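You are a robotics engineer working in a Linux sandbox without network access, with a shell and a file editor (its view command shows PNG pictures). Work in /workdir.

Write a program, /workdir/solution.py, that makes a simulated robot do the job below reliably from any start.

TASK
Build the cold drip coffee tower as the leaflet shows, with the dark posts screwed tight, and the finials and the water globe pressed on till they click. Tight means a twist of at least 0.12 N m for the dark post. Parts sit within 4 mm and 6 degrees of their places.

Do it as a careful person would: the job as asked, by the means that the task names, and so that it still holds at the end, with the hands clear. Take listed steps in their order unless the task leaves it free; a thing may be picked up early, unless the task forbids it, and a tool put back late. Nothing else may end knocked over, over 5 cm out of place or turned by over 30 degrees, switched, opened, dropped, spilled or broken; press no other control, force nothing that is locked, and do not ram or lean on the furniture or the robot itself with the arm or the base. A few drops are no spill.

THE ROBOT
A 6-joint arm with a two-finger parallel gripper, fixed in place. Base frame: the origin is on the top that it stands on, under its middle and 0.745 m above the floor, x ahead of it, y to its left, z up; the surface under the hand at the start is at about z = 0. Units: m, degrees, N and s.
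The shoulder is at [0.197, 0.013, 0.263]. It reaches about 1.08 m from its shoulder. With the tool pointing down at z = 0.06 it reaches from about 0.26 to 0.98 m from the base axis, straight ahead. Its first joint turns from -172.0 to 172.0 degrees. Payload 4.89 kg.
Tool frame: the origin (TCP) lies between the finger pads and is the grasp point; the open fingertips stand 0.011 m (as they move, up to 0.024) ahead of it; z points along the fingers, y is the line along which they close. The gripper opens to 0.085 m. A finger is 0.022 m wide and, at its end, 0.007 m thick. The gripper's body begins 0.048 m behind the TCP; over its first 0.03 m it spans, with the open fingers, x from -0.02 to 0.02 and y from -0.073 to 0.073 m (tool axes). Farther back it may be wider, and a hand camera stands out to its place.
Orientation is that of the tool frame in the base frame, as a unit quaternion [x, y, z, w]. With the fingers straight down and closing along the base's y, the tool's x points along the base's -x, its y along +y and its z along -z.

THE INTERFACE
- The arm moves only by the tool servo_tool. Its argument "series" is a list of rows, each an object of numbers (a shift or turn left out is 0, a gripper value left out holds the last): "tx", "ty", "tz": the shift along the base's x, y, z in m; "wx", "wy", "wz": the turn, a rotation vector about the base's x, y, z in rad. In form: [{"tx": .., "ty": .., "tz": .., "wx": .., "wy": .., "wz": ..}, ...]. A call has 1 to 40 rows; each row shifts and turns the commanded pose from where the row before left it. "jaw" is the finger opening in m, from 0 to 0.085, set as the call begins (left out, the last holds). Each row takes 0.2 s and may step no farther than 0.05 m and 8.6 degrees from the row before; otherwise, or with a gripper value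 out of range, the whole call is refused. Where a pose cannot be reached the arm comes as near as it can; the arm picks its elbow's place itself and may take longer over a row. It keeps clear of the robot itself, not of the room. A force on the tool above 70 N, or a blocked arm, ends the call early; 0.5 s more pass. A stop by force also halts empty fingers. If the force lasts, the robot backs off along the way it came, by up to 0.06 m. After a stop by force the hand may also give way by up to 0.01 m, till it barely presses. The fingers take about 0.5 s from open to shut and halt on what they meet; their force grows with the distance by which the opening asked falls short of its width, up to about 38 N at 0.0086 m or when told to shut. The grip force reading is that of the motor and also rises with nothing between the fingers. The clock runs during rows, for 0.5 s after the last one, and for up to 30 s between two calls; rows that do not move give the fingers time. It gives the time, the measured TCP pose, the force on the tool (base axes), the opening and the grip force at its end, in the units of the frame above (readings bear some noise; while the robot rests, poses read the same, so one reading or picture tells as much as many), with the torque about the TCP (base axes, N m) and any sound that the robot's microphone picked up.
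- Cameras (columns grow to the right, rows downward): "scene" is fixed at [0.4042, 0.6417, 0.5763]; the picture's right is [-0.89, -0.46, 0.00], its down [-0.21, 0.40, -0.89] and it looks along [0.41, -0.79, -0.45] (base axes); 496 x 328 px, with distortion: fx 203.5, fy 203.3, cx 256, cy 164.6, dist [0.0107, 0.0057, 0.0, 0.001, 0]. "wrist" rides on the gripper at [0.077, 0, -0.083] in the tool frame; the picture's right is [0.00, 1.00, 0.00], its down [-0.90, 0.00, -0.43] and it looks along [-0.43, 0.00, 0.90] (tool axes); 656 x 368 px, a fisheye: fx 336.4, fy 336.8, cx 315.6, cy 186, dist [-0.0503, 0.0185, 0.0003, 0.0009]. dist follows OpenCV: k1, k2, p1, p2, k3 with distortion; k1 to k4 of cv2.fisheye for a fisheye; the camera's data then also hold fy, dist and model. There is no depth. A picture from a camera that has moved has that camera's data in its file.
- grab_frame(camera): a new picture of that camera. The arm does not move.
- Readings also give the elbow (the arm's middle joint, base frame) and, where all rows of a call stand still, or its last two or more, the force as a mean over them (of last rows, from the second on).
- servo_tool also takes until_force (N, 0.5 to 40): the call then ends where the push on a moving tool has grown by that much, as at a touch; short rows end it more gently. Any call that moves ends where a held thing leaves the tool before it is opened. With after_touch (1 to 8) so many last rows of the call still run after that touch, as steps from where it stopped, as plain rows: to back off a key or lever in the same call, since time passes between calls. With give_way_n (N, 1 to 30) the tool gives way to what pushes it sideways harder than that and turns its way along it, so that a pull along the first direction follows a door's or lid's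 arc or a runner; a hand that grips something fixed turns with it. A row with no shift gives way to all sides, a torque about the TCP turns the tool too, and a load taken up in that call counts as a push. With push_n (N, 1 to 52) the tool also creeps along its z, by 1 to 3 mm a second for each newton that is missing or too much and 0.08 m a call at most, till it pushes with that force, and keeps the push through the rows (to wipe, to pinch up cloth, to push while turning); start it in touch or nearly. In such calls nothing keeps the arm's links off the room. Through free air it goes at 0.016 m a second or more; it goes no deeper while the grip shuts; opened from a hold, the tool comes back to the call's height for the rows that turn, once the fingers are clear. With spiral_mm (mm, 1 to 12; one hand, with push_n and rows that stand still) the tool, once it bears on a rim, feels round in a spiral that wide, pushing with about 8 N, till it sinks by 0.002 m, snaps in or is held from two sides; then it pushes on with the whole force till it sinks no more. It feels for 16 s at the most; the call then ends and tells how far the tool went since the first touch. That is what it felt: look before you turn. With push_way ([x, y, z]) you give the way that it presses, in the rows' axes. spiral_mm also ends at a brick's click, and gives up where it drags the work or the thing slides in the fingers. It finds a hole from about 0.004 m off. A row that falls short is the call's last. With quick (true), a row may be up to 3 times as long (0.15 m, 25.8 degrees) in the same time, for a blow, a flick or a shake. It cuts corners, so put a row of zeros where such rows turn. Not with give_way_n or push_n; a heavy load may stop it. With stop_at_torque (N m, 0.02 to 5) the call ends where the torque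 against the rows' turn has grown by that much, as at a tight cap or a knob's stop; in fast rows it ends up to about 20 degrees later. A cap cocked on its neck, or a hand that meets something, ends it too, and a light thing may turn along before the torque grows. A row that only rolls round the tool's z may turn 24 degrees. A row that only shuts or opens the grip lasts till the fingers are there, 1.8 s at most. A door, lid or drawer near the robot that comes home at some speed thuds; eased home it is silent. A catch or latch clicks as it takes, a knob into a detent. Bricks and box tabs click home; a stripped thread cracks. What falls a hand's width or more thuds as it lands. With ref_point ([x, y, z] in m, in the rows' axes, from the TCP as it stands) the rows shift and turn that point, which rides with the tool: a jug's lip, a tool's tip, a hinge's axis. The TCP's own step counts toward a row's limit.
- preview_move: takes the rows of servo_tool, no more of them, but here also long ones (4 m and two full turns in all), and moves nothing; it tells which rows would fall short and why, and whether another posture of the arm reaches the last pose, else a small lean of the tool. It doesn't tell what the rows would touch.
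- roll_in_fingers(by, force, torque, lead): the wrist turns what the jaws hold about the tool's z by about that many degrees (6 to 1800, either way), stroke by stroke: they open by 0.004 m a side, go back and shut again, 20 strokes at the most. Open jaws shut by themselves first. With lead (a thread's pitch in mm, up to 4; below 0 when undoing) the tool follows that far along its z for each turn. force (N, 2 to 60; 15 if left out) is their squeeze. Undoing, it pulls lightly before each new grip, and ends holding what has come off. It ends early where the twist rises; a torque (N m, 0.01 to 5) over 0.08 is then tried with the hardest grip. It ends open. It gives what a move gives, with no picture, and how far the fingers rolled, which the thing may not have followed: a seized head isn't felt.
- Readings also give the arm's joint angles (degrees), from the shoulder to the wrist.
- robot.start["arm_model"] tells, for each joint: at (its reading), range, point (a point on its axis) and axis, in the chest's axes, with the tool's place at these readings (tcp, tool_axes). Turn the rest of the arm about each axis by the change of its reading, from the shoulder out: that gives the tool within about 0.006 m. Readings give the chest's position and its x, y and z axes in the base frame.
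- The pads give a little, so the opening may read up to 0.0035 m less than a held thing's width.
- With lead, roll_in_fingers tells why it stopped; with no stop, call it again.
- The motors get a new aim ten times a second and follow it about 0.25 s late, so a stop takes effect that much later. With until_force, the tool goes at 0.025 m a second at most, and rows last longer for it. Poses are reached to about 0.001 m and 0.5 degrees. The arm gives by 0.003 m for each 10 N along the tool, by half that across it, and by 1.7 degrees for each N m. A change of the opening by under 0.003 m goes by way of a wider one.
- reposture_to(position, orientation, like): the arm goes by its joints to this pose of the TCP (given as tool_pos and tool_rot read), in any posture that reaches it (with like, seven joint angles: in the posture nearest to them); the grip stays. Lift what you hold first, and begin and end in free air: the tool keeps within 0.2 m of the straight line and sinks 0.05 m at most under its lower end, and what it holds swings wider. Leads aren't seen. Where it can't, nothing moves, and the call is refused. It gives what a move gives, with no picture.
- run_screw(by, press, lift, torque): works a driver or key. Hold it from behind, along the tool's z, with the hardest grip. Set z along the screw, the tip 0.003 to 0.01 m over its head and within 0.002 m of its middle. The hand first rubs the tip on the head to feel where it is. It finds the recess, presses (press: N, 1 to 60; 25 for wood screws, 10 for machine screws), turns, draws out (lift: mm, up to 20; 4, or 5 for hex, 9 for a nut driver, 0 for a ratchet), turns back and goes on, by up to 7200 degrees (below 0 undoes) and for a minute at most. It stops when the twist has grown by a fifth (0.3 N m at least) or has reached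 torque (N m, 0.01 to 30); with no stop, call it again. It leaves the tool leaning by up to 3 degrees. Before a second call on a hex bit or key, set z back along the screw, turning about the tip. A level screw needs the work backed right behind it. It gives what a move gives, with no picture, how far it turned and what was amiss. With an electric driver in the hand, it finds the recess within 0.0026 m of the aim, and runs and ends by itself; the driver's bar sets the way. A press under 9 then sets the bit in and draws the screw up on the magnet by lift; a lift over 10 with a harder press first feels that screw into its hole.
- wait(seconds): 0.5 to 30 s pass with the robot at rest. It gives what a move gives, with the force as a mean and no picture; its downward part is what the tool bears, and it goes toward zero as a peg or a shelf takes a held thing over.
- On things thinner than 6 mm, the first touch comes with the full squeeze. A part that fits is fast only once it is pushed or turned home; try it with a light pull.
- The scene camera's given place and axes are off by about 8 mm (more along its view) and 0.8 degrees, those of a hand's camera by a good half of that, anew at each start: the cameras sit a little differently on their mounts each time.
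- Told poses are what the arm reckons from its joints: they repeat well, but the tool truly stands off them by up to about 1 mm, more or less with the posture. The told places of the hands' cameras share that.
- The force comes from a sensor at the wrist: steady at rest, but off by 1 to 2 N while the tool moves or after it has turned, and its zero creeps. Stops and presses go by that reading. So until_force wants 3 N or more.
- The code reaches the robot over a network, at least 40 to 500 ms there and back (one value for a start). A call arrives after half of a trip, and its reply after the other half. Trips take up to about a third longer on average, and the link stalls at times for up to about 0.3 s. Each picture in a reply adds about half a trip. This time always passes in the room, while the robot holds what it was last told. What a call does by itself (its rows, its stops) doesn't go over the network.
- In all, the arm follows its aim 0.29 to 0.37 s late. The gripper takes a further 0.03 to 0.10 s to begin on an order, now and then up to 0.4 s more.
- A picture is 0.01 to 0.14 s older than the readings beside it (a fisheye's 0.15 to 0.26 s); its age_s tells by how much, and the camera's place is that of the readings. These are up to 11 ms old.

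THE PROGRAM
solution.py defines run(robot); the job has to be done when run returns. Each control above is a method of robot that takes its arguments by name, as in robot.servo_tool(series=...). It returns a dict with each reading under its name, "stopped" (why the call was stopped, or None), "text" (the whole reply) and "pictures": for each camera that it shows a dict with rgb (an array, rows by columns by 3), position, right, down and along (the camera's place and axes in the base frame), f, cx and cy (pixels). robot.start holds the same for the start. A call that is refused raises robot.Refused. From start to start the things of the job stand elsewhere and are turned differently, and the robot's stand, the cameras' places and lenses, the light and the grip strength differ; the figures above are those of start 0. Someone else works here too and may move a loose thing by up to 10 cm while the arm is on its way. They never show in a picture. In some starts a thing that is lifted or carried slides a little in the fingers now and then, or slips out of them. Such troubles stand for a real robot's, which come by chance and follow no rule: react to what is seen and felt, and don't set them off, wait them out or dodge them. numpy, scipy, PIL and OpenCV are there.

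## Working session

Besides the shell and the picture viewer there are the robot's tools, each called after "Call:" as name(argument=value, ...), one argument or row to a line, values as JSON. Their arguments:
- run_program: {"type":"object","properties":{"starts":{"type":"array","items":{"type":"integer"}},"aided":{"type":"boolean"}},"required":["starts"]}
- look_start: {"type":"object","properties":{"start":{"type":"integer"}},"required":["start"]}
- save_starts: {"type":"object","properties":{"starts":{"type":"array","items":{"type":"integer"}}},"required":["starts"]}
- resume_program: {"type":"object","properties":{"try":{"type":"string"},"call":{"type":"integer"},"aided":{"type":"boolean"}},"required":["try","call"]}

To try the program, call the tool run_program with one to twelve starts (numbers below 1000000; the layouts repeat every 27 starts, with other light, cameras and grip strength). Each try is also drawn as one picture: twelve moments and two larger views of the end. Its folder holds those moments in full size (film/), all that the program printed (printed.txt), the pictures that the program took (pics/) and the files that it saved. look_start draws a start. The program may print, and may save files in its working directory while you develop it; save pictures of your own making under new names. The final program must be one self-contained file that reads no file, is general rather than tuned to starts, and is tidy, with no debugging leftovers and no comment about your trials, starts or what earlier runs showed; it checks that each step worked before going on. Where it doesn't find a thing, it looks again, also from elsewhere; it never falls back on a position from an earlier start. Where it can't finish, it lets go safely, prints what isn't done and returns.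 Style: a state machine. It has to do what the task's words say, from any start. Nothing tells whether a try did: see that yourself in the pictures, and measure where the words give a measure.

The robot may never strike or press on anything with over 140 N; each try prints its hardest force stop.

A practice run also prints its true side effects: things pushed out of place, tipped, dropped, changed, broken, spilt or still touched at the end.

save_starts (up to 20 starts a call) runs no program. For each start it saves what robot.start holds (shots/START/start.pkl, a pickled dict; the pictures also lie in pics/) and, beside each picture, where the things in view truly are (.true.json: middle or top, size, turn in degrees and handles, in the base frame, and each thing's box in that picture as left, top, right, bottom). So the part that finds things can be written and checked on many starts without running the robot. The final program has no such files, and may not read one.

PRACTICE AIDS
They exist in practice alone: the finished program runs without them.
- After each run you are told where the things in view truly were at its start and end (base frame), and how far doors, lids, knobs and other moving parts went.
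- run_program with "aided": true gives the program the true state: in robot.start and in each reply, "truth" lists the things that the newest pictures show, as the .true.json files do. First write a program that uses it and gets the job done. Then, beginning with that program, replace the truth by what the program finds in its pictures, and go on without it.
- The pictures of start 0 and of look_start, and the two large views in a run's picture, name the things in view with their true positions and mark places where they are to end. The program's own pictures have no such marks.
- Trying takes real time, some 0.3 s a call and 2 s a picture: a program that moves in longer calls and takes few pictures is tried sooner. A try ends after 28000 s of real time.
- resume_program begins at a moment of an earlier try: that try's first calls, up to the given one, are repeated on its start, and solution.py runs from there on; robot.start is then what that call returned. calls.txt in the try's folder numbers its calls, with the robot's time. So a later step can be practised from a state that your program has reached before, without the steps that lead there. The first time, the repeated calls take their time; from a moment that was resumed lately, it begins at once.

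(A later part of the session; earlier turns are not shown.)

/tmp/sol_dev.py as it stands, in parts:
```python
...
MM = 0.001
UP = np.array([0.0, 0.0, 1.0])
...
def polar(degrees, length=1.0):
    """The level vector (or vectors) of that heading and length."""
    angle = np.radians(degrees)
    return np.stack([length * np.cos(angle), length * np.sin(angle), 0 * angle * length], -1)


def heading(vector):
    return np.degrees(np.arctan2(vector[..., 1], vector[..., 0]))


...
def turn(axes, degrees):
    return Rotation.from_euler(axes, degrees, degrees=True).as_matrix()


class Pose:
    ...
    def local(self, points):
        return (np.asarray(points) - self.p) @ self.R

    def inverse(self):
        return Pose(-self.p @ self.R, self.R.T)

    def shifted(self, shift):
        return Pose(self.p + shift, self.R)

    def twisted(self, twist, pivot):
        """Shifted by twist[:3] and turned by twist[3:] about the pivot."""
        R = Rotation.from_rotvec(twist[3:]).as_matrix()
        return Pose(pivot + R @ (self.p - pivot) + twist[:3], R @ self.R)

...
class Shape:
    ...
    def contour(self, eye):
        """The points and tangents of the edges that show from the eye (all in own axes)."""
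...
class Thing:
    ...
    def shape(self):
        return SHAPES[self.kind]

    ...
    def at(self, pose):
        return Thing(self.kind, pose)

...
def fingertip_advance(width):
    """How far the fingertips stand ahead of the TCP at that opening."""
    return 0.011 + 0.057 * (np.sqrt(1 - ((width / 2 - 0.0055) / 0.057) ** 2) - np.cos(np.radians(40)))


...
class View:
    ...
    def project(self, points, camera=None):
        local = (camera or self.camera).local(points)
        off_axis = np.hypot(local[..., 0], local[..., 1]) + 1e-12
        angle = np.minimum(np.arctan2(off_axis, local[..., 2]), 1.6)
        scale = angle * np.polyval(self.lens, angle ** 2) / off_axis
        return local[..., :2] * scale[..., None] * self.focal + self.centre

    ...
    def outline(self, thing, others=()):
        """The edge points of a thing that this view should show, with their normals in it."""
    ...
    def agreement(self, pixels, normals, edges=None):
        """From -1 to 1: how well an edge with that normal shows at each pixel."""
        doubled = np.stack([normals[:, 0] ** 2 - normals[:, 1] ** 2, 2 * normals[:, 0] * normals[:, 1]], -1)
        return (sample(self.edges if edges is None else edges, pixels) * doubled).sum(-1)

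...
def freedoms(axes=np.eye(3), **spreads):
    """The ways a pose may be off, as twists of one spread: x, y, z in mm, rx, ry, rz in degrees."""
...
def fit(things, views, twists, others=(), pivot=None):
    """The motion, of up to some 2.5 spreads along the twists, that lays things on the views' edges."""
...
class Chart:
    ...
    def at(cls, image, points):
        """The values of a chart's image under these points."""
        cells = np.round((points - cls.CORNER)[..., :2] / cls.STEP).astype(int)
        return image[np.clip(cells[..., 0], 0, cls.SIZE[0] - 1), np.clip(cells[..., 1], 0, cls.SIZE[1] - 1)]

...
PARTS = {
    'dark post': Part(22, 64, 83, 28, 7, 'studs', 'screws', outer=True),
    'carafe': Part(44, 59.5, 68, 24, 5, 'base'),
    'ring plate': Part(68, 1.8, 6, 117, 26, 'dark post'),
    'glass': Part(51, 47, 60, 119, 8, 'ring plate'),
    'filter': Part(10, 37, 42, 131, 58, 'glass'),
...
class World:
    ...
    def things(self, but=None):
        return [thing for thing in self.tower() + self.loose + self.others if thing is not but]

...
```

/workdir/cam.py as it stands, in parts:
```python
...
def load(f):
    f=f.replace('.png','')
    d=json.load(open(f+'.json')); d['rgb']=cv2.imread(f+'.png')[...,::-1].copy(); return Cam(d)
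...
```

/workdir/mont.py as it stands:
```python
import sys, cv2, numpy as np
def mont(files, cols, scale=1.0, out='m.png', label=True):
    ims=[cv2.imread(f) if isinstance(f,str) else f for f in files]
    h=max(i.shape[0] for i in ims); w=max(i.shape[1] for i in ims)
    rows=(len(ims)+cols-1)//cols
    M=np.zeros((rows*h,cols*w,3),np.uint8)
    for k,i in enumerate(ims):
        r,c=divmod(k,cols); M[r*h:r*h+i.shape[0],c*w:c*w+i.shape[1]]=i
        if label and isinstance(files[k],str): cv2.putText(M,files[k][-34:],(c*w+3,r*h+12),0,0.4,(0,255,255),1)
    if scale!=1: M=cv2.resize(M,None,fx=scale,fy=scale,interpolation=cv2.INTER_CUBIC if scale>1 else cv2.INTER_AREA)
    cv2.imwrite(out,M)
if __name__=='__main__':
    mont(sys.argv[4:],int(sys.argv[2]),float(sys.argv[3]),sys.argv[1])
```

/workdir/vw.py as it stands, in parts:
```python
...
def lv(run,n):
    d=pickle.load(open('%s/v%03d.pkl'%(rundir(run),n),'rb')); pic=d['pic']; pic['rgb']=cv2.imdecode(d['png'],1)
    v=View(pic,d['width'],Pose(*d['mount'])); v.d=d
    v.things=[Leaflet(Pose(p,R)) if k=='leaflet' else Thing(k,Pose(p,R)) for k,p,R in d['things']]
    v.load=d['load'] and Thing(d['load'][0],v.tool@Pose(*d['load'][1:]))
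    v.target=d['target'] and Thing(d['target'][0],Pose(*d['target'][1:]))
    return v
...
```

```bash
cd /workdir; grep -n "step 7" runs/019_start1/printed.txt; awk '/== step 7 dish/{f=1} /== step 8/{f=0} f' runs/019_start1/printed.txt | cut -c1-170 | awk 'NR<16 || !/feel 5/' | head -70; cat vw.py
```

```text
101:== step 7 dish [0.521 0.236 0.000] tilt -0 skew 0  call 222 t 721.8
196:== step 7 dish [0.400 0.192 0.000] tilt -0 skew 0  call 573 t 1291.3
== step 7 dish [0.521 0.236 0.000] tilt -0 skew 0  call 222 t 721.8
    fit v42 dish x1 dof2 score 0.88 n191 d[0.1 -1.2 0.0] r[0.0 0.0 0.0] err[0.3 0.6 -0.5]
    feel 6 from [0.1 0.4 38.1] to [0.1 0.7 -0.2] F [0.1, 0.2, -1.1] w 0.0765
    fit v43 dish x1 dof2 score 0.58 n160 d[0.2 -0.1 0.0] r[0.0 0.0 0.0] err[0.4 -0.4 -0.5]
    gripped 0.054 35.0 load [-0.3 -0.6 26.8]
   AIM call 235 t 748.6
    fit v44 dish x1 dof3 score 0.18 n159 d[-0.3 0.3 -0.4] r[0.0 0.0 0.0] err[0.2 -0.2 6.9]
    fit v44 base x7 dof3 score 0.65 n537 d[0.2 0.2 0.0] r[0.0 0.0 0.0] err[-1.0 0.8 -4.5]
    fit v44 glass x1 dof2 score 0.69 n123 d[-0.2 -1.2 0.0] r[0.0 0.0 0.0] err[0.3 -0.2 1.0]
    feel 5 from [-0.2 -0.2 14.7] to [-0.2 -0.2 11.6] F [0.0, 0.1, 0.0] w 0.054
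    feel 5 from [0.3 -0.0 14.3] to [0.6 -0.4 11.7] F [0.0, 0.0, 0.3] w 0.054
    feel 5 from [0.3 0.7 14.9] to [0.3 0.5 11.9] F [1.1, -0.8, 1.0] w 0.054
    feel 5 from [-0.2 0.2 14.1] to [0.6 -0.1 11.5] F [0.3, 0.3, 0.8] w 0.054
    feel 5 from [-0.2 -0.3 15.1] to [0.4 -0.7 11.7] F [1.3, -0.5, 1.0] w 0.054
    feel 5 from [-0.3 -0.2 14.2] to [-0.3 -0.3 11.6] F [0.1, 0.8, 0.5] w 0.054
INSERT: the dish does not go in
   RECOVER call 331 t 897.3
   SURVEY call 331 t 897.3
    fit v45 base x7 dof3 score 0.60 n3922 d[-0.4 -0.1 0.0] r[0.0 0.0 0.1] err[-0.8 1.2 -4.5]
   found 10 of 11 [('globe', 0.9), ('pale post', np.float32(0.81)), ('pale post', np.float32(0.79)), ('rack', 0.9)] mount [-1.1 -0.0 4.6]
   AIM call 349 t 935.0
    fit v50 dish x1 dof3 score 0.22 n156 d[-0.4 0.2 -0.4] r[0.0 0.0 0.0] err[-0.5 -0.1 7.6]
    fit v50 base x7 dof3 score 0.68 n556 d[-0.2 -0.5 0.0] r[0.0 0.0 -0.1] err[-1.2 0.8 -4.5]
    fit v50 glass x1 dof2 score 0.70 n126 d[0.4 0.3 0.0] r[0.0 0.0 0.0] err[-0.8 -0.1 1.0]
INSERT: the dish does not go in
   RECOVER call 446 t 1083.9
   SURVEY call 446 t 1083.9
    fit v51 base x7 dof3 score 0.61 n3944 d[-0.7 0.2 0.0] r[0.0 0.0 0.0] err[-0.6 1.1 -4.5]
   found 10 of 11 [('pale post', np.float32(0.88)), ('pale post', np.float32(0.79)), ('rack', 0.85)] mount [-1.1 -0.0 4.6]
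   AIM call 464 t 1122.4
    fit v56 dish x1 dof3 score 0.21 n156 d[-0.4 0.3 -0.4] r[0.0 0.0 0.0] err[-0.6 0.3 7.3]
    fit v56 base x7 dof3 score 0.67 n582 d[-0.6 -0.1 0.0] r[0.0 0.0 -0.1] err[-1.1 1.3 -4.5]
    fit v56 glass x1 dof2 score 0.79 n168 d[0.1 0.8 0.0] r[0.0 0.0 0.0] err[-0.7 -0.0 1.0]
INSERT: the dish does not go in
   RECOVER call 553 t 1259.9
   SURVEY call 553 t 1259.9
   ! servo_tool thud stopped in row 15: the held thing left the tool; the commanded pose is now the measured one  [-1.9, 1.8, -0.5] 0.0
SURVEY: a move was stopped: stopped in row 15: the held thing left the tool; the commanded pose is now the measured one
   RECOVER call 556 t 1267.0
RECOVER: the dish is not in the fingers
   RECOVER call 556 t 1267.0
   SURVEY call 556 t 1267.0
    fit v57 base x7 dof3 score 0.64 n3970 d[-0.4 0.1 0.0] r[0.0 0.0 0.0] err[-0.8 1.5 -4.5]
   found 11 of 11 [('lid', 0.89)] mount [-1.1 -0.0 4.6]
== step 7 dish [0.400 0.192 0.000] tilt -0 skew 0  call 573 t 1291.3
    fit v62 dish x1 dof2 score 0.69 n191 d[-0.9 -1.6 0.0] r[0.0 0.0 0.0] err[0.9 -0.3 -1.5]
    feel 6 from [0.0 -0.7 37.7] to [0.2 -0.6 0.1] F [-0.2, -0.8, 0.2] w 0.0765
    fit v63 dish x1 dof2 score 0.56 n161 d[2.7 0.1 0.0] r[0.0 0.0 0.0] err[0.3 2.4 -1.5]
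    gripped 0.054 35.6 load [-3.3 0.0 27.0]
   AIM call 586 t 1328.0
    fit v64 dish x1 dof3 score 0.51 n161 d[0.1 0.0 0.2] r[0.0 0.0 0.0] err[1.7 -1.4 -1.2]
    fit v64 base x7 dof3 score 0.66 n567 d[0.1 -0.8 0.0] r[0.0 0.0 0.1] err[-1.0 0.7 -4.5]
    fit v64 glass x1 dof2 score 0.78 n164 d[0.3 1.0 0.0] r[0.0 0.0 0.0] err[-0.3 -0.4 1.0]
    feel 10 from [-0.1 -0.4 15.1] to [0.6 0.1 9.9] F [0.8, -1.5, 0.9] w 0.0531
    fit v65 base x8 dof3 score 0.69 n744 d[-0.3 0.0 0.0] r[0.0 0.0 -0.1] err[-1.3 0.9 -4.5]
    fit v65 dish x1 dof3 score 0.85 n191 d[0.2 0.0 -0.8] r[0.0 0.0 0.0] err[-0.1 -0.2 0.2]
from dev import *
import os
def rundir(r): return r if os.path.isdir(r) else sorted(glob.glob('runs/%s*'%r))[0]
def lv(run,n):
    d=pickle.load(open('%s/v%03d.pkl'%(rundir(run),n),'rb')); pic=d['pic']; pic['rgb']=cv2.imdecode(d['png'],1)
    v=View(pic,d['width'],Pose(*d['mount'])); v.d=d
    v.things=[Leaflet(Pose(p,R)) if k=='leaflet' else Thing(k,Pose(p,R)) for k,p,R in d['things']]
    v.load=d['load'] and Thing(d['load'][0],v.tool@Pose(*d['load'][1:]))
    v.target=d['target'] and Thing(d['target'][0],Pose(*d['target'][1:]))
    return v
def overlay(v,things=None,zoom=1.5,mask=False):
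    th=[t for t in v.things if t.kind not in('leaflet','clutter')]+([v.load] if v.load else []) if things is None else things
    im=v.rgb[...,::-1].copy()
    if mask: im[v.free==0]=im[v.free==0]//2+np.array([60,0,0],np.uint8)
    im=cv2.resize(im,None,fx=zoom,fy=zoom,interpolation=cv2.INTER_CUBIC)
    for t in th:
        for u in v.project(v.outline(t,[o for o in th if o.kind!='rack'])[0]): cv2.circle(im,tuple(np.round(((u+.5)*zoom-.5)*8).astype(int)),5,(0,255,0),-1,cv2.LINE_AA,3)
    return im
if __name__=='__main__':
    # vw.py run n n n [z=zoom] [c=cols] [raw] [box=x0,y0,x1,y1]
    o=dict(a.split('=') for a in sys.argv[2:] if '=' in a); z=float(o.get('z',1.3)); ims=[]
    for a in sys.argv[2:]:
        if a.isdigit():
            v=lv(sys.argv[1],int(a)); im=overlay(v,[] if 'raw' in sys.argv else None,z,'mask' in sys.argv)
            if 'box' in o: x0,y0,x1,y1=[int(int(x)*z) for x in o['box'].split(',')]; im=im[y0:y1,x0:x1].copy()
            cv2.putText(im,'%s %s'%(a,v.d['state']),(5,15),0,0.5,(0,255,255),1); ims.append(im)
    mont(ims,int(o.get('c',2)),1,'pics/m1.png')
```

```bash
cd /workdir; python vw.py 019_start1 43 44 50 63 z=2.2 box=170,100,470,368 && echo ok
```

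```text
ok
```

View /workdir/pics/m1.png

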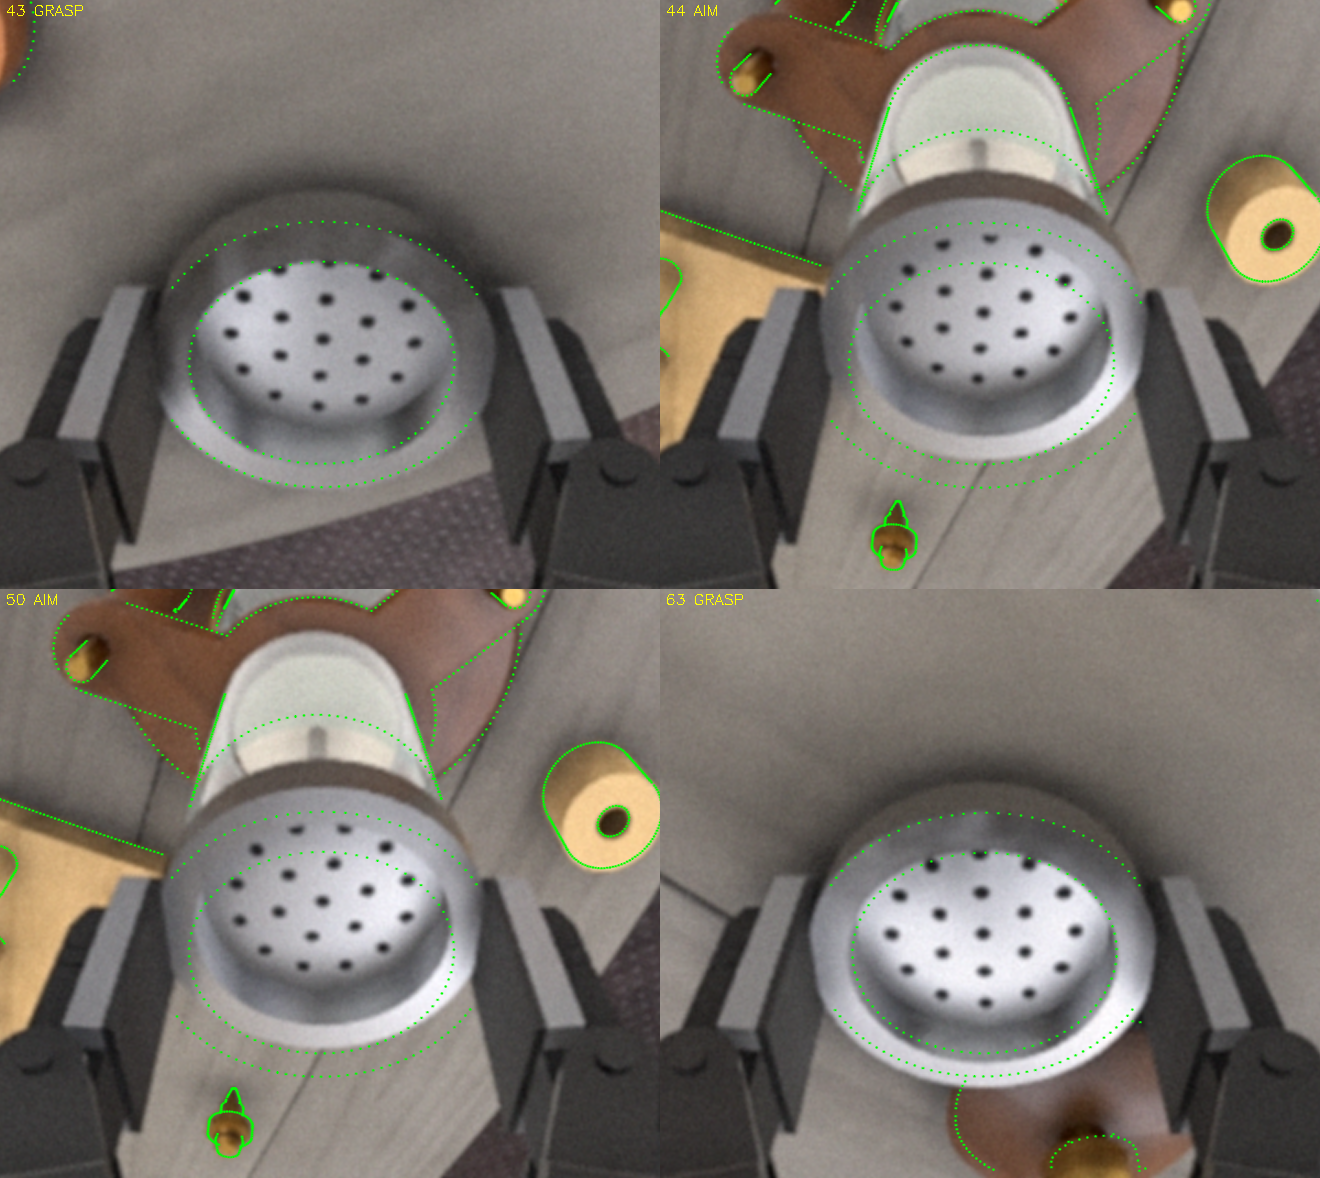

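```bash
cd /workdir; ls runs/019_start1 | grep -v '^v[0-9]\|^s[0-9]'; ls runs/019_start1/pics | head -4; ls runs/019_start1/film | head -30; cat dev.py; du -sh runs; df -h /workdir | tail -1
```

```text
calls.txt
film
film.png
pics
printed.txt
solution.py
000_scene.json
000_scene.png
000_wrist.json
000_wrist.png
00_0s.png
01_36s.png
02_66s.png
03_100s.png
04_204s.png
05_415s.png
06_599s.png
07_819s.png
08_1121s.png
09_1455s.png
10_1614s.png
11_1804s.png
import glob,pickle,json,sys,time
src=''.join(open(f).read() for f in sorted(glob.glob('/workdir/src/[a-w]_*.py')))
open('/tmp/sol_dev.py','w').write(src); sys.path.insert(0,'/tmp')
from sol_dev import *
from mont import mont
NAMES={'tower base':'base','coffee carafe':'carafe','wide ring plate':'ring plate','grounds glass':'glass','ceramic filter':'filter','drip dish':'dish','drip valve':'valve','globe lid':'lid','brass finial':'finial','water globe':'globe'}
def true_pose(t):
    k=NAMES.get(t['name'],t['name']); p=np.array([*t['centre'][:2],t['foot_top_z'][0]]); yaw=t['yaw']+90
    if 'plate' in k: p=p-polar(yaw,0.016)
    return k,standing(p,yaw)
def loadv(f,corr=Pose()):
    d=pickle.load(open(f,'rb')); v=View(d.get('pic',d),d['last']['width'] if 'last' in d else 0.085,corr); v.truth=d.get('truth'); return v
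SURV=sorted(glob.glob('runs/012_*')+glob.glob('runs/017_*'),key=lambda d:int(d.split('start')[1]))
def survey(d,corr=Pose()): return [loadv(f'{d}/{n}{i}.pkl',corr) for n in('sv','cal') for i in range(5)]
def truths(views):
    s={}
    for v in views:
        for t in v.truth or []: s[(t['name'],tuple(t['centre']))]=true_pose(t)
    return list(s.values())
def crop(view,items,size=None,zoom=5,others=(),mask=False,centre=None):
    px=[view.project(view.outline(t,list(others))[0]) for t in items]
    a=np.vstack(px) if centre is None else None
    if centre is None:
        if not len(a): return np.zeros((10,10,3),np.uint8)
        centre=(a.max(0)+a.min(0))/2; size=size or int(np.ptp(a,axis=0).max()+16)
    o=np.round(np.array(centre)-size/2).astype(int); zoom=zoom if zoom<50 else zoom/size
    rgb=view.rgb[...,::-1].copy()
    if mask: rgb[view.free==0]=rgb[view.free==0]//2+np.array([60,0,0],np.uint8)
    M=np.array([[zoom,0,-o[0]*zoom],[0,zoom,-o[1]*zoom]],float); im=cv2.warpAffine(rgb,M,(int(size*zoom),)*2,flags=cv2.INTER_CUBIC)
    for q in px:
        for u in q: cv2.circle(im,tuple(np.round((u-o)*zoom*8).astype(int)),8,(0,255,0),-1,cv2.LINE_AA,3)
    return im
def cal(d): return Pose(*pickle.load(open('/workdir/cals.pkl','rb'))[d])
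643M	runs
/dev/vda        252G  2.1G   80G   3% /
```

```bash
cd /workdir; cat > t10.py <<'E'
from vw import *
def aims():
    for run in sorted(glob.glob('runs/019_*')):
        for f in sorted(glob.glob(run+'/v*.pkl')):
            d=pickle.load(open(f,'rb'))
            if d['state']=='AIM': yield run,int(f[-7:-4])
if __name__=='__main__':
  for run,n in aims():
    v=lv(run,n); h=v.load
    out=[]
    for s in np.arange(-14,15,1.0):
        t=h.at(h.pose.shifted(-s*MM*UP)); p,nn=v.outline(t); px=v.project(p)
        out.append(v.agreement(px,nn).mean())
    out=np.array(out)
    print(run[-1],n,'%-11s'%h.kind,len(p),' '.join('%2.0f'%(max(o,0)*99) for o in out))
E
python t10.py
```

```text
1 16 dark post   182 65 64 63 63 62 63 63 64 66 67 69 72 74 78 79 73 68 65 62 60 59 58 55 53 52 48 47 47 46
1 20 dark post   183 51 50 49 47 47 46 47 48 50 49 52 54 57 62 65 61 57 51 47 45 43 43 40 38 37 34 31 31 31
1 24 dark post   179 70 70 69 68 67 68 68 69 72 73 76 77 78 82 83 74 71 68 65 62 62 60 57 58 55 53 52 52 53
1 28 carafe      319 32 29 27 26 24 25 35 35 29 27 33 45 59 75 81 62 53 42 40 52 58 57 50 35 30 27 32 35 33
1 32 ring plate  437  1  2  8 14 16 14  7  5  7 12 16 22 43 73 79 60 34 23 15 11  8  9 13 14 11  6  4  3  3
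1 36 glass       224 39 41 40 35 33 31 26 26 28 30 32 38 40 54 65 49 50 46 44 42 41 39 37 38 34 33 31 30 31
1 40 filter      114 24 27 28 28 28 28 30 32 37 43 48 58 72 79 82 80 76 74 70 64 54 43 36 30 26 25 21 19 19
1 44 dish        181  0  0  0  0  0  0  1  0  2  2  4  7  7  9 14 14 11  9 12 24 47 62 60 33 20 16 19 27 30
1 50 dish        171  0  0  0  0  4  0  0  2  4  4  5  5  6  8 17 20 16  7  8 18 47 67 68 39 18 14 15 23 29
1 56 dish        171  0  0  0  0  4  0  0  0  4  5  5  7  6 10 16 19 15  6  8 20 53 68 69 33 17 15 16 26 31
1 64 dish        178  0  0  1  4  5  5 10 19 20 14  6  5 19 46 51 31 13 18 32 45 44 33 25 23 21 25 38 46 45
1 68 pale post   182 66 64 64 64 64 65 65 65 67 67 70 71 74 80 84 79 74 73 71 68 67 64 61 57 53 51 52 52 52
1 72 pale post   181 63 64 66 64 64 66 65 68 70 69 73 75 75 80 82 76 73 71 67 64 62 61 57 55 55 52 53 52 52
1 76 pale post   181 59 58 59 60 60 62 63 64 64 64 65 66 67 77 78 71 68 67 65 62 59 56 53 51 49 48 48 47 46
1 80 valve plate 395  0  0  6 15 17 15 10  9 10 13 18 28 49 79 89 81 48 29 19 12  8  6  8  7  5  3  2  1  0
1 84 finial      44  4  0  0  0  0  0  0  0  0  0  0 23 62 79 65 40 22 13  5  0  2  1  6  7  8  2  0  0  0
1 88 finial      39  0  0  0  0  0  0  0  0  0  0  0 12 48 77 76 46 14 10  3  0  0  0  0  0  0  0  0  0  0
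1 92 finial      42  0  0  0  0  0  0  0  0  0  0  0  9 55 85 67 39 17 14 28 26 17  5  0  0  0  0  0  0  0
1 96 valve       112  8  9  9 12 15 18 15 14 14 19 24 34 50 65 68 61 54 40 28 15  6  1  0  0  0  0  0  0  0
1 100 globe       245 13 17 20 23 27 28 29 31 32 35 37 39 42 60 70 57 52 53 48 43 42 43 44 42 43 47 47 44 34
1 104 lid         120 10 11 16 14 12 17 23 24 30 34 40 46 62 77 80 73 55 38 28 19 13  7  3  4  4  4  2  5 10
5 19 dark post   178 55 54 52 52 50 50 51 51 55 58 58 61 60 67 75 67 62 59 57 53 50 50 49 48 46 45 43 43 41
5 23 dark post   178 40 43 42 40 40 36 36 37 37 39 40 42 44 51 58 52 46 46 46 41 39 38 36 36 32 30 28 27 26
5 30 dark post   178 61 62 64 63 59 58 58 58 60 61 62 61 65 76 79 71 70 70 66 61 59 57 55 53 50 49 47 46 44
5 34 carafe      329 28 30 31 29 29 31 39 37 33 34 34 43 55 74 81 63 58 51 45 55 58 59 48 36 31 29 30 34 34
5 38 ring plate  437  2  3  9 15 19 17 13 14 15 15 17 23 39 69 73 51 31 21 15 12 10 10 14 15 11  7  6  4  3
5 42 glass       219 23 26 26 26 26 27 27 26 29 32 37 39 46 71 61 51 49 47 45 42 42 40 39 37 36 34 32 33 33
5 46 filter      117 22 22 22 24 23 25 26 30 33 37 43 52 63 69 78 76 69 65 61 55 47 38 29 23 21 18 17 16 14
5 50 dish        180  4  3  4  6  5  4 10 22 18  8  3  6 20 54 67 42 27 16 16 24 31 32 31 37 42 48 47 41 36
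5 54 pale post   165 60 60 61 59 61 60 60 63 64 65 70 75 76 83 87 82 77 76 76 73 68 64 60 58 56 54 55 54 54
5 58 pale post   166 65 66 63 65 66 65 64 64 66 69 69 74 77 82 85 79 76 77 73 67 63 60 58 57 54 54 54 54 54
5 62 pale post   174 57 57 57 60 59 61 61 60 62 64 67 69 72 80 81 73 71 67 64 60 57 54 52 52 52 53 53 53 54
5 66 valve plate 395  3  5  9 16 21 17 14 12 13 14 17 26 53 81 86 68 40 25 19 16 11  9 12 11  9  8  7  6  4
5 70 finial      41  0  0  0  0  0  0  0  0  0  0  0 22 58 77 69 51 23 14 12  4  6  3  0  2  7  6  5  1  0
5 74 finial      36  0  0  0  0  0  0  0  0  0  0  0 22 53 76 75 46  8  0  4  3  0  0  0  0  0  0  0  0  0
5 78 finial      38  0  0  0  0  0  0  0  0  0  0  0 19 56 75 69 48 26 14  9  7 12 23 27 29 24 23 20 17 21
5 82 valve       105  8 13 17 17 16 16 14  8  6  7 13 21 36 58 69 64 50 37 26 14  8  3  3  6  8  7  3  3  3
5 86 globe       234 16 17 19 20 23 25 28 33 37 40 40 39 43 63 74 59 49 50 48 44 45 44 45 47 48 46 50 42 37
5 90 lid         121  7 11 12 12  9 16 20 27 33 38 46 52 71 80 77 61 46 32 24 17 14 10  4  2  5  7  8  8 11
```

```bash
cd /workdir; cat > t11.py <<'E'
from t10 import *
def match(v,t):
    p,nn=v.outline(t); return v.agreement(v.project(p),nn).sum()/max(len(p),12)
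def follow(v,h):
    axes=turn('z',heading(v.tool.R[:,1])-90); pivot=v.tool((0,0,fingertip_advance(v.width)-0.005))
    low=max((h.at(h.pose.shifted(-d*MM*UP)) for d in range(-4,16)),key=lambda t:match(v,t))
    a=fit([low],[v],freedoms(z=0.5))
    bs=[]
    for t in (low,h):
        b=fit([t],[v],freedoms(axes,x=1.5,z=2.5,ry=5),(),pivot); bs.append((b.score,b.motion@t.pose))
    b=max(bs,key=lambda e:e[0])
    return a.score,a.motion@low.pose,b[0],b[1]
if __name__=='__main__':
  for run,n in aims():
    if (run[-1],n) in (('1',44),('1',50),('1',56)): continue
    v=lv(run,n); h=v.load; axes=turn('z',heading(v.tool.R[:,1])-90); pivot=v.tool((0,0,fingertip_advance(v.width)-0.005))
    line='%s %3d %-11s'%(run[-1],n,h.kind)
    for x,z,ry in ((0,0,0),(0,7,0),(3,0,0),(0,4,8),(0,0,-6)):
        hp=h.at(h.pose.twisted(np.r_[axes[:,0]*x*MM+z*MM*UP,axes[:,1]*np.radians(ry)],pivot))
        sa,pa,sb,pb=follow(v,hp)
        def e(p): d=(p.p-h.pose.p)@axes*1000; return '%4.1f %4.1f %4.1f'%(d[0],d[2],(h.pose.inverse()@p).lean)
        line+=' | %.2f %+.2f %s'%(sa,sb-sa,e(pb if sb>sa+.1 else pa))
    print(line)
E
time python t11.py
```

```text
1  16 dark post   | 0.79 -0.00  0.0  0.3  0.0 | 0.79 +0.00  0.0  0.3  0.0 | 0.67 +0.11  0.1 -1.0  1.2 | 0.56 +0.23 -0.6  1.5  0.0 | 0.58 +0.21 -0.4  1.2  0.0
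1  20 dark post   | 0.65 +0.00  0.0  0.2  0.0 | 0.65 +0.00  0.0  0.2  0.0 | 0.53 +0.12  0.3 -1.5  1.4 | 0.48 +0.17 -0.3  0.2  0.0 | 0.44 +0.21 -0.5  1.1  0.0
1  24 dark post   | 0.84 -0.01  0.0  0.2  0.0 | 0.84 -0.01  0.0  0.2  0.0 | 0.72 +0.10  3.0 -1.9  0.0 | 0.60 +0.23 -0.7  1.6  0.0 | 0.58 +0.25 -0.4  1.0  0.0
1  28 carafe      | 0.82 +0.00  0.0  0.3  0.0 | 0.82 +0.00  0.0  0.3  0.0 | 0.56 +0.26 -0.6  0.2  0.5 | 0.57 +0.25 -0.6  0.2  0.5 | 0.52 +0.31 -0.6  0.3  0.4
1  32 ring plate  | 0.80 +0.01  0.0  0.3  0.0 | 0.80 +0.01  0.0  0.3  0.0 | 0.45 +0.36 -0.3  0.6  0.0 | 0.40 +0.40 -0.4  0.7  0.0 | 0.51 +0.29 -0.4  0.7  0.0
1  36 glass       | 0.66 -0.01  0.0  0.2  0.0 | 0.66 -0.01  0.0  0.2  0.0 | 0.38 +0.31 -1.0  0.0  2.0 | 0.26 +0.40 -1.0  0.3  1.5 | 0.41 +0.25 -0.6  0.5  0.0
1  40 filter      | 0.84 +0.00  0.0  0.2  0.0 | 0.84 +0.00  0.0  0.2  0.0 | 0.62 +0.20 -1.5 -0.6  3.6 | 0.60 +0.24 -2.3  2.4  2.3 | 0.58 +0.27 -1.6  1.2  1.3
1  64 dish        | 0.51 +0.18 -0.8  0.6  3.7 | 0.51 +0.19 -1.5  1.2  3.1 | 0.48 +0.20 -0.1  0.0  4.4 | 0.47 +0.24 -1.5  1.2  3.0 | 0.67 +0.02  1.2 -1.2  6.0
1  68 pale post   | 0.85 +0.00  0.0  0.1  0.0 | 0.85 +0.01  0.0  0.1  0.0 | 0.69 +0.16 -0.9 -0.6  1.0 | 0.66 +0.19 -1.6  1.7  0.0 | 0.64 +0.22 -1.3  1.0  0.0
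1  72 pale post   | 0.82 +0.01  0.0  0.3  0.0 | 0.82 +0.01  0.0  0.3  0.0 | 0.70 +0.12 -0.2 -0.8  0.9 | 0.62 +0.21 -0.9  1.5  0.0 | 0.60 +0.23 -0.8  1.4  0.0
1  76 pale post   | 0.78 +0.01  0.0  0.2  0.0 | 0.78 +0.02  0.0  0.2  0.0 | 0.66 +0.12 -0.6 -1.0  1.3 | 0.61 +0.18 -1.4  1.2  0.0 | 0.55 +0.24 -1.1  0.9  0.0
1  80 valve plate | 0.89 -0.00  0.0  0.2  0.0 | 0.89 -0.00  0.0  0.2  0.0 | 0.50 +0.39 -0.2  0.4  0.0 | 0.49 +0.40 -0.2  0.4  0.0 | 0.66 +0.23 -0.2  0.4  0.0
1  84 finial      | 0.80 +0.02  0.0  0.9  0.0 | 0.80 +0.07  0.0  0.9  0.0 | 0.52 +0.27  0.6 -1.3  4.7 | 0.81 +0.02 -0.9  0.0  8.0 | 0.51 +0.28 -0.9  1.9  0.0
1  88 finial      | 0.79 +0.04  0.0  0.9  0.0 | 0.79 +0.09  0.0  0.9  0.0 | 0.52 +0.27  1.2 -2.2  5.6 | 0.82 +0.01 -0.9 -0.2  8.0 | 0.56 +0.27 -0.8  1.5  0.0
1  92 finial      | 0.87 -0.01  0.0  0.9  0.0 | 0.87 +0.01  0.0  0.9  0.0 | 0.59 +0.25  0.4 -1.0  5.3 | 0.86 +0.02 -1.2 -0.0  8.0 | 0.61 +0.27 -1.2  1.5  0.7
1  96 valve       | 0.69 +0.01  0.0 -0.0  0.0 | 0.69 +0.01  0.0 -0.0  0.0 | 0.54 +0.11 -0.3 -0.3  1.2 | 0.38 +0.31 -1.3  1.4  0.4 | 0.54 +0.16 -0.9  0.9  0.2
1 100 globe       | 0.70 -0.00  0.0  0.0  0.0 | 0.70 -0.00  0.0  0.0  0.0 | 0.43 +0.27 -0.1 -0.1  0.0 | 0.44 +0.25 -3.2  1.2  2.0 | 0.52 +0.19 -0.1  0.0  0.0
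1 104 lid         | 0.80 -0.00  0.0 -0.0  0.0 | 0.80 +0.01  0.0 -0.0  0.0 | 0.51 +0.29  0.2 -0.3  0.0 | 0.64 +0.16 -0.2  0.4  0.0 | 0.55 +0.25 -0.0  0.1  0.0
5  19 dark post   | 0.75 -0.01  0.0  0.1  0.0 | 0.75 -0.01  0.0  0.1  0.0 | 0.58 +0.16 -0.5 -0.4  0.5 | 0.46 +0.27 -0.7 -0.3  0.6 | 0.41 +0.33 -0.8  0.3  0.0
5  23 dark post   | 0.59 +0.02  0.0  0.1  0.0 | 0.59 +0.02  0.0  0.1  0.0 | 0.41 +0.19 -0.7 -0.5  0.7 | 0.42 +0.19 -1.4  0.7  0.0 | 0.27 +0.34 -1.0  0.3  0.0
5  30 dark post   | 0.80 +0.02  0.0  0.3  0.0 | 0.80 +0.02  0.0  0.3  0.0 | 0.59 +0.23 -0.7 -0.4  0.9 | 0.54 +0.27 -1.0 -0.2  0.9 | 0.47 +0.35 -0.9  0.4  0.3
5  34 carafe      | 0.83 +0.01  0.0  0.3  0.0 | 0.83 +0.02  0.0  0.3  0.0 | 0.55 +0.29 -0.6  0.6  0.0 | 0.58 +0.27 -0.6  0.7  0.0 | 0.47 +0.37 -0.6  0.7  0.0
5  38 ring plate  | 0.75 +0.05  0.0  0.4  0.0 | 0.75 +0.05  0.0  0.4  0.0 | 0.40 +0.40 -0.7  1.1  0.0 | 0.39 +0.41 -0.7  1.1  0.0 | 0.44 +0.36 -0.7  1.2  0.0
5  42 glass       | 0.74 -0.00  0.0  0.8  0.0 | 0.74 -0.00  0.0  0.8  0.0 | 0.49 +0.26 -0.7  0.4  1.6 | 0.27 +0.47 -0.7  0.5  1.4 | 0.49 +0.25 -0.3  0.9  0.0
5  46 filter      | 0.77 +0.01  0.0  0.2  0.0 | 0.77 +0.01  0.0  0.2  0.0 | 0.45 +0.32 -1.0  0.6  2.0 | 0.45 +0.33 -1.4  1.9  1.1 | 0.42 +0.39 -0.9  1.2  0.4
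5  50 dish        | 0.66 +0.09  0.0  0.3  0.0 | 0.66 +0.09  0.0  0.3  0.0 | 0.49 +0.26 -0.8  1.2  0.0 | 0.51 +0.25 -1.8  2.2  0.9 | 0.47 +0.28 -1.3  1.8  0.0
5  54 pale post   | 0.88 -0.00  0.0  0.1  0.0 | 0.88 -0.00  0.0  0.1  0.0 | 0.68 +0.20 -0.7 -0.3  0.6 | 0.58 +0.30 -0.9 -0.1  0.4 | 0.54 +0.33 -1.0  0.6  0.0
5  58 pale post   | 0.87 -0.01  0.0  0.2  0.0 | 0.87 -0.01  0.0  0.2  0.0 | 0.72 +0.14 -0.4 -0.7  0.7 | 0.52 +0.34 -0.7  0.2  0.0 | 0.50 +0.35 -0.7  0.6  0.0
5  62 pale post   | 0.83 -0.00  0.0  0.4  0.0 | 0.83 -0.00  0.0  0.4  0.0 | 0.65 +0.16 -0.7  0.3  0.5 | 0.56 +0.26 -1.1  0.9  0.0 | 0.53 +0.30 -1.1  1.5  0.0
5  66 valve plate | 0.87 +0.01  0.0  0.3  0.0 | 0.87 +0.01  0.0  0.3  0.0 | 0.40 +0.49 -0.6  1.0  0.0 | 0.50 +0.39 -0.6  1.0  0.0 | 0.57 +0.31 -0.6  1.1  0.0
5  70 finial      | 0.78 +0.08  0.0  0.8  0.0 | 0.78 +0.12 -2.2  4.3  0.9 | 0.46 +0.21  0.6 -1.6  3.8 | 0.85 +0.03 -0.9  0.3  8.0 | 0.50 +0.29 -0.6  1.3  0.0
5  74 finial      | 0.73 +0.15 -0.9  1.1  3.8 | 0.73 +0.15 -1.0  1.4  3.3 | 0.42 +0.43  0.2 -0.8  5.8 | 0.88 -0.01 -0.9  0.1  8.0 | 0.49 +0.37 -0.9  1.7  1.4
5  78 finial      | 0.74 +0.07  0.0  1.1  0.0 | 0.74 +0.07  0.0  1.1  0.0 | 0.44 +0.34  0.1 -0.7  5.8 | 0.77 +0.05 -1.1  1.0  8.0 | 0.39 +0.42 -0.7  1.9  0.6
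5  82 valve       | 0.70 +0.02  0.0  0.1  0.0 | 0.70 +0.04  0.0  0.1  0.0 | 0.47 +0.21 -0.2 -0.4  0.8 | 0.42 +0.30 -1.3  1.3  0.4 | 0.55 +0.17 -0.6  0.9  0.0
5  86 globe       | 0.75 +0.00  0.0  0.1  0.0 | 0.75 +0.02  0.0  0.1  0.0 | 0.46 +0.31 -2.9  1.2  1.7 | 0.47 +0.30 -2.9  1.3  1.7 | 0.58 +0.20 -2.8  1.2  1.6
5  90 lid         | 0.80 +0.01  0.0  0.8  0.0 | 0.80 +0.01  0.0  0.8  0.0 | 0.39 +0.41 -0.1  0.9  0.4 | 0.63 +0.18 -0.3  1.2  0.1 | 0.59 +0.21 -0.1  0.9  0.8
real	0m6.710s
user	0m12.224s
sys	0m0.119s
```

```bash
cd /workdir; cat > t12.py <<'E'
from vw import *
res={}
for run in sorted(glob.glob('runs/019_*')):
    for f in sorted(glob.glob(run+'/v*.pkl')):
        n=int(f[-7:-4]); v=lv(run,n)
        if v.d['state'] not in('APPROACH','AIM','CHECK'): continue
        tower=2+v.d['done']; things=v.things+([v.load] if v.load else [])
        for t in v.things[tower:]:
            if t.kind not in PARTS: continue
            dist=np.linalg.norm(t.middle-v.camera.p)
            if dist>.45: continue
            full=len(t.shape.contour(t.pose.local(v.camera.p))[0])
            a=fit([t],[v],freedoms(x=2,y=2),things)
            if a.points<.6*full: continue
            # the same look at a place 4 cm off, as if it had been moved
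            u=t.at(t.pose.shifted(polar(n*77,.05+t.shape.radius)))
            b=fit([u],[v],freedoms(x=2,y=2),[o for o in things if o is not t])
            res.setdefault(t.kind,[]).append((a.score,b.score if b.points>.6*full else 0,dist,run[-1],n))
for k,r in res.items():
    print('%-11s'%k,len(r),'there:',' '.join('%.2f(%s/%d)'%(e[0],e[3],e[4]) for e in sorted(r)[:4]),' gone: pct50,80,95',np.round(np.percentile([e[1] for e in r],[50,80,95]),2))
E
time python t12.py
```

```text
valve plate 24 there: 0.86(5/11) 0.88(5/23) 0.89(5/16) 0.89(1/34)  gone: pct50,80,95 [0.   0.03 0.05]
valve       13 there: 0.72(1/25) 0.76(5/68) 0.76(1/14) 0.77(1/70)  gone: pct50,80,95 [0.   0.02 0.05]
finial      93 there: 0.87(5/76) 0.87(1/41) 0.87(1/14) 0.87(1/18)  gone: pct50,80,95 [0.   0.01 0.05]
globe       4 there: 0.58(1/13) 0.64(5/76) 0.65(5/84) 0.72(1/98)  gone: pct50,80,95 [0.03 0.09 0.13]
lid         11 there: 0.72(5/13) 0.72(5/16) 0.75(5/48) 0.76(5/80)  gone: pct50,80,95 [0.   0.08 0.15]
dark post   8 there: 0.73(5/21) 0.75(5/28) 0.75(5/17) 0.76(1/22)  gone: pct50,80,95 [0.   0.02 0.09]
pale post   41 there: 0.40(1/66) 0.41(1/70) 0.43(5/27) 0.47(5/17)  gone: pct50,80,95 [0.   0.09 0.24]
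dish        8 there: 0.61(1/26) 0.69(1/62) 0.77(5/32) 0.83(1/38)  gone: pct50,80,95 [-0.    0.    0.06]
glass       7 there: 0.54(1/17) 0.56(1/16) 0.71(5/32) 0.75(1/20)  gone: pct50,80,95 [0.   0.   0.08]
ring plate  10 there: 0.80(1/30) 0.81(5/31) 0.81(5/36) 0.84(1/17)  gone: pct50,80,95 [0.   0.   0.02]
carafe      3 there: 0.61(5/13) 0.77(1/26) 0.81(5/32)  gone: pct50,80,95 [-0.01  0.04  0.06]
filter      15 there: 0.71(5/32) 0.71(5/13) 0.73(5/16) 0.77(5/17)  gone: pct50,80,95 [0.   0.   0.05]
real	0m10.285s
user	0m10.101s
sys	0m0.332s
```

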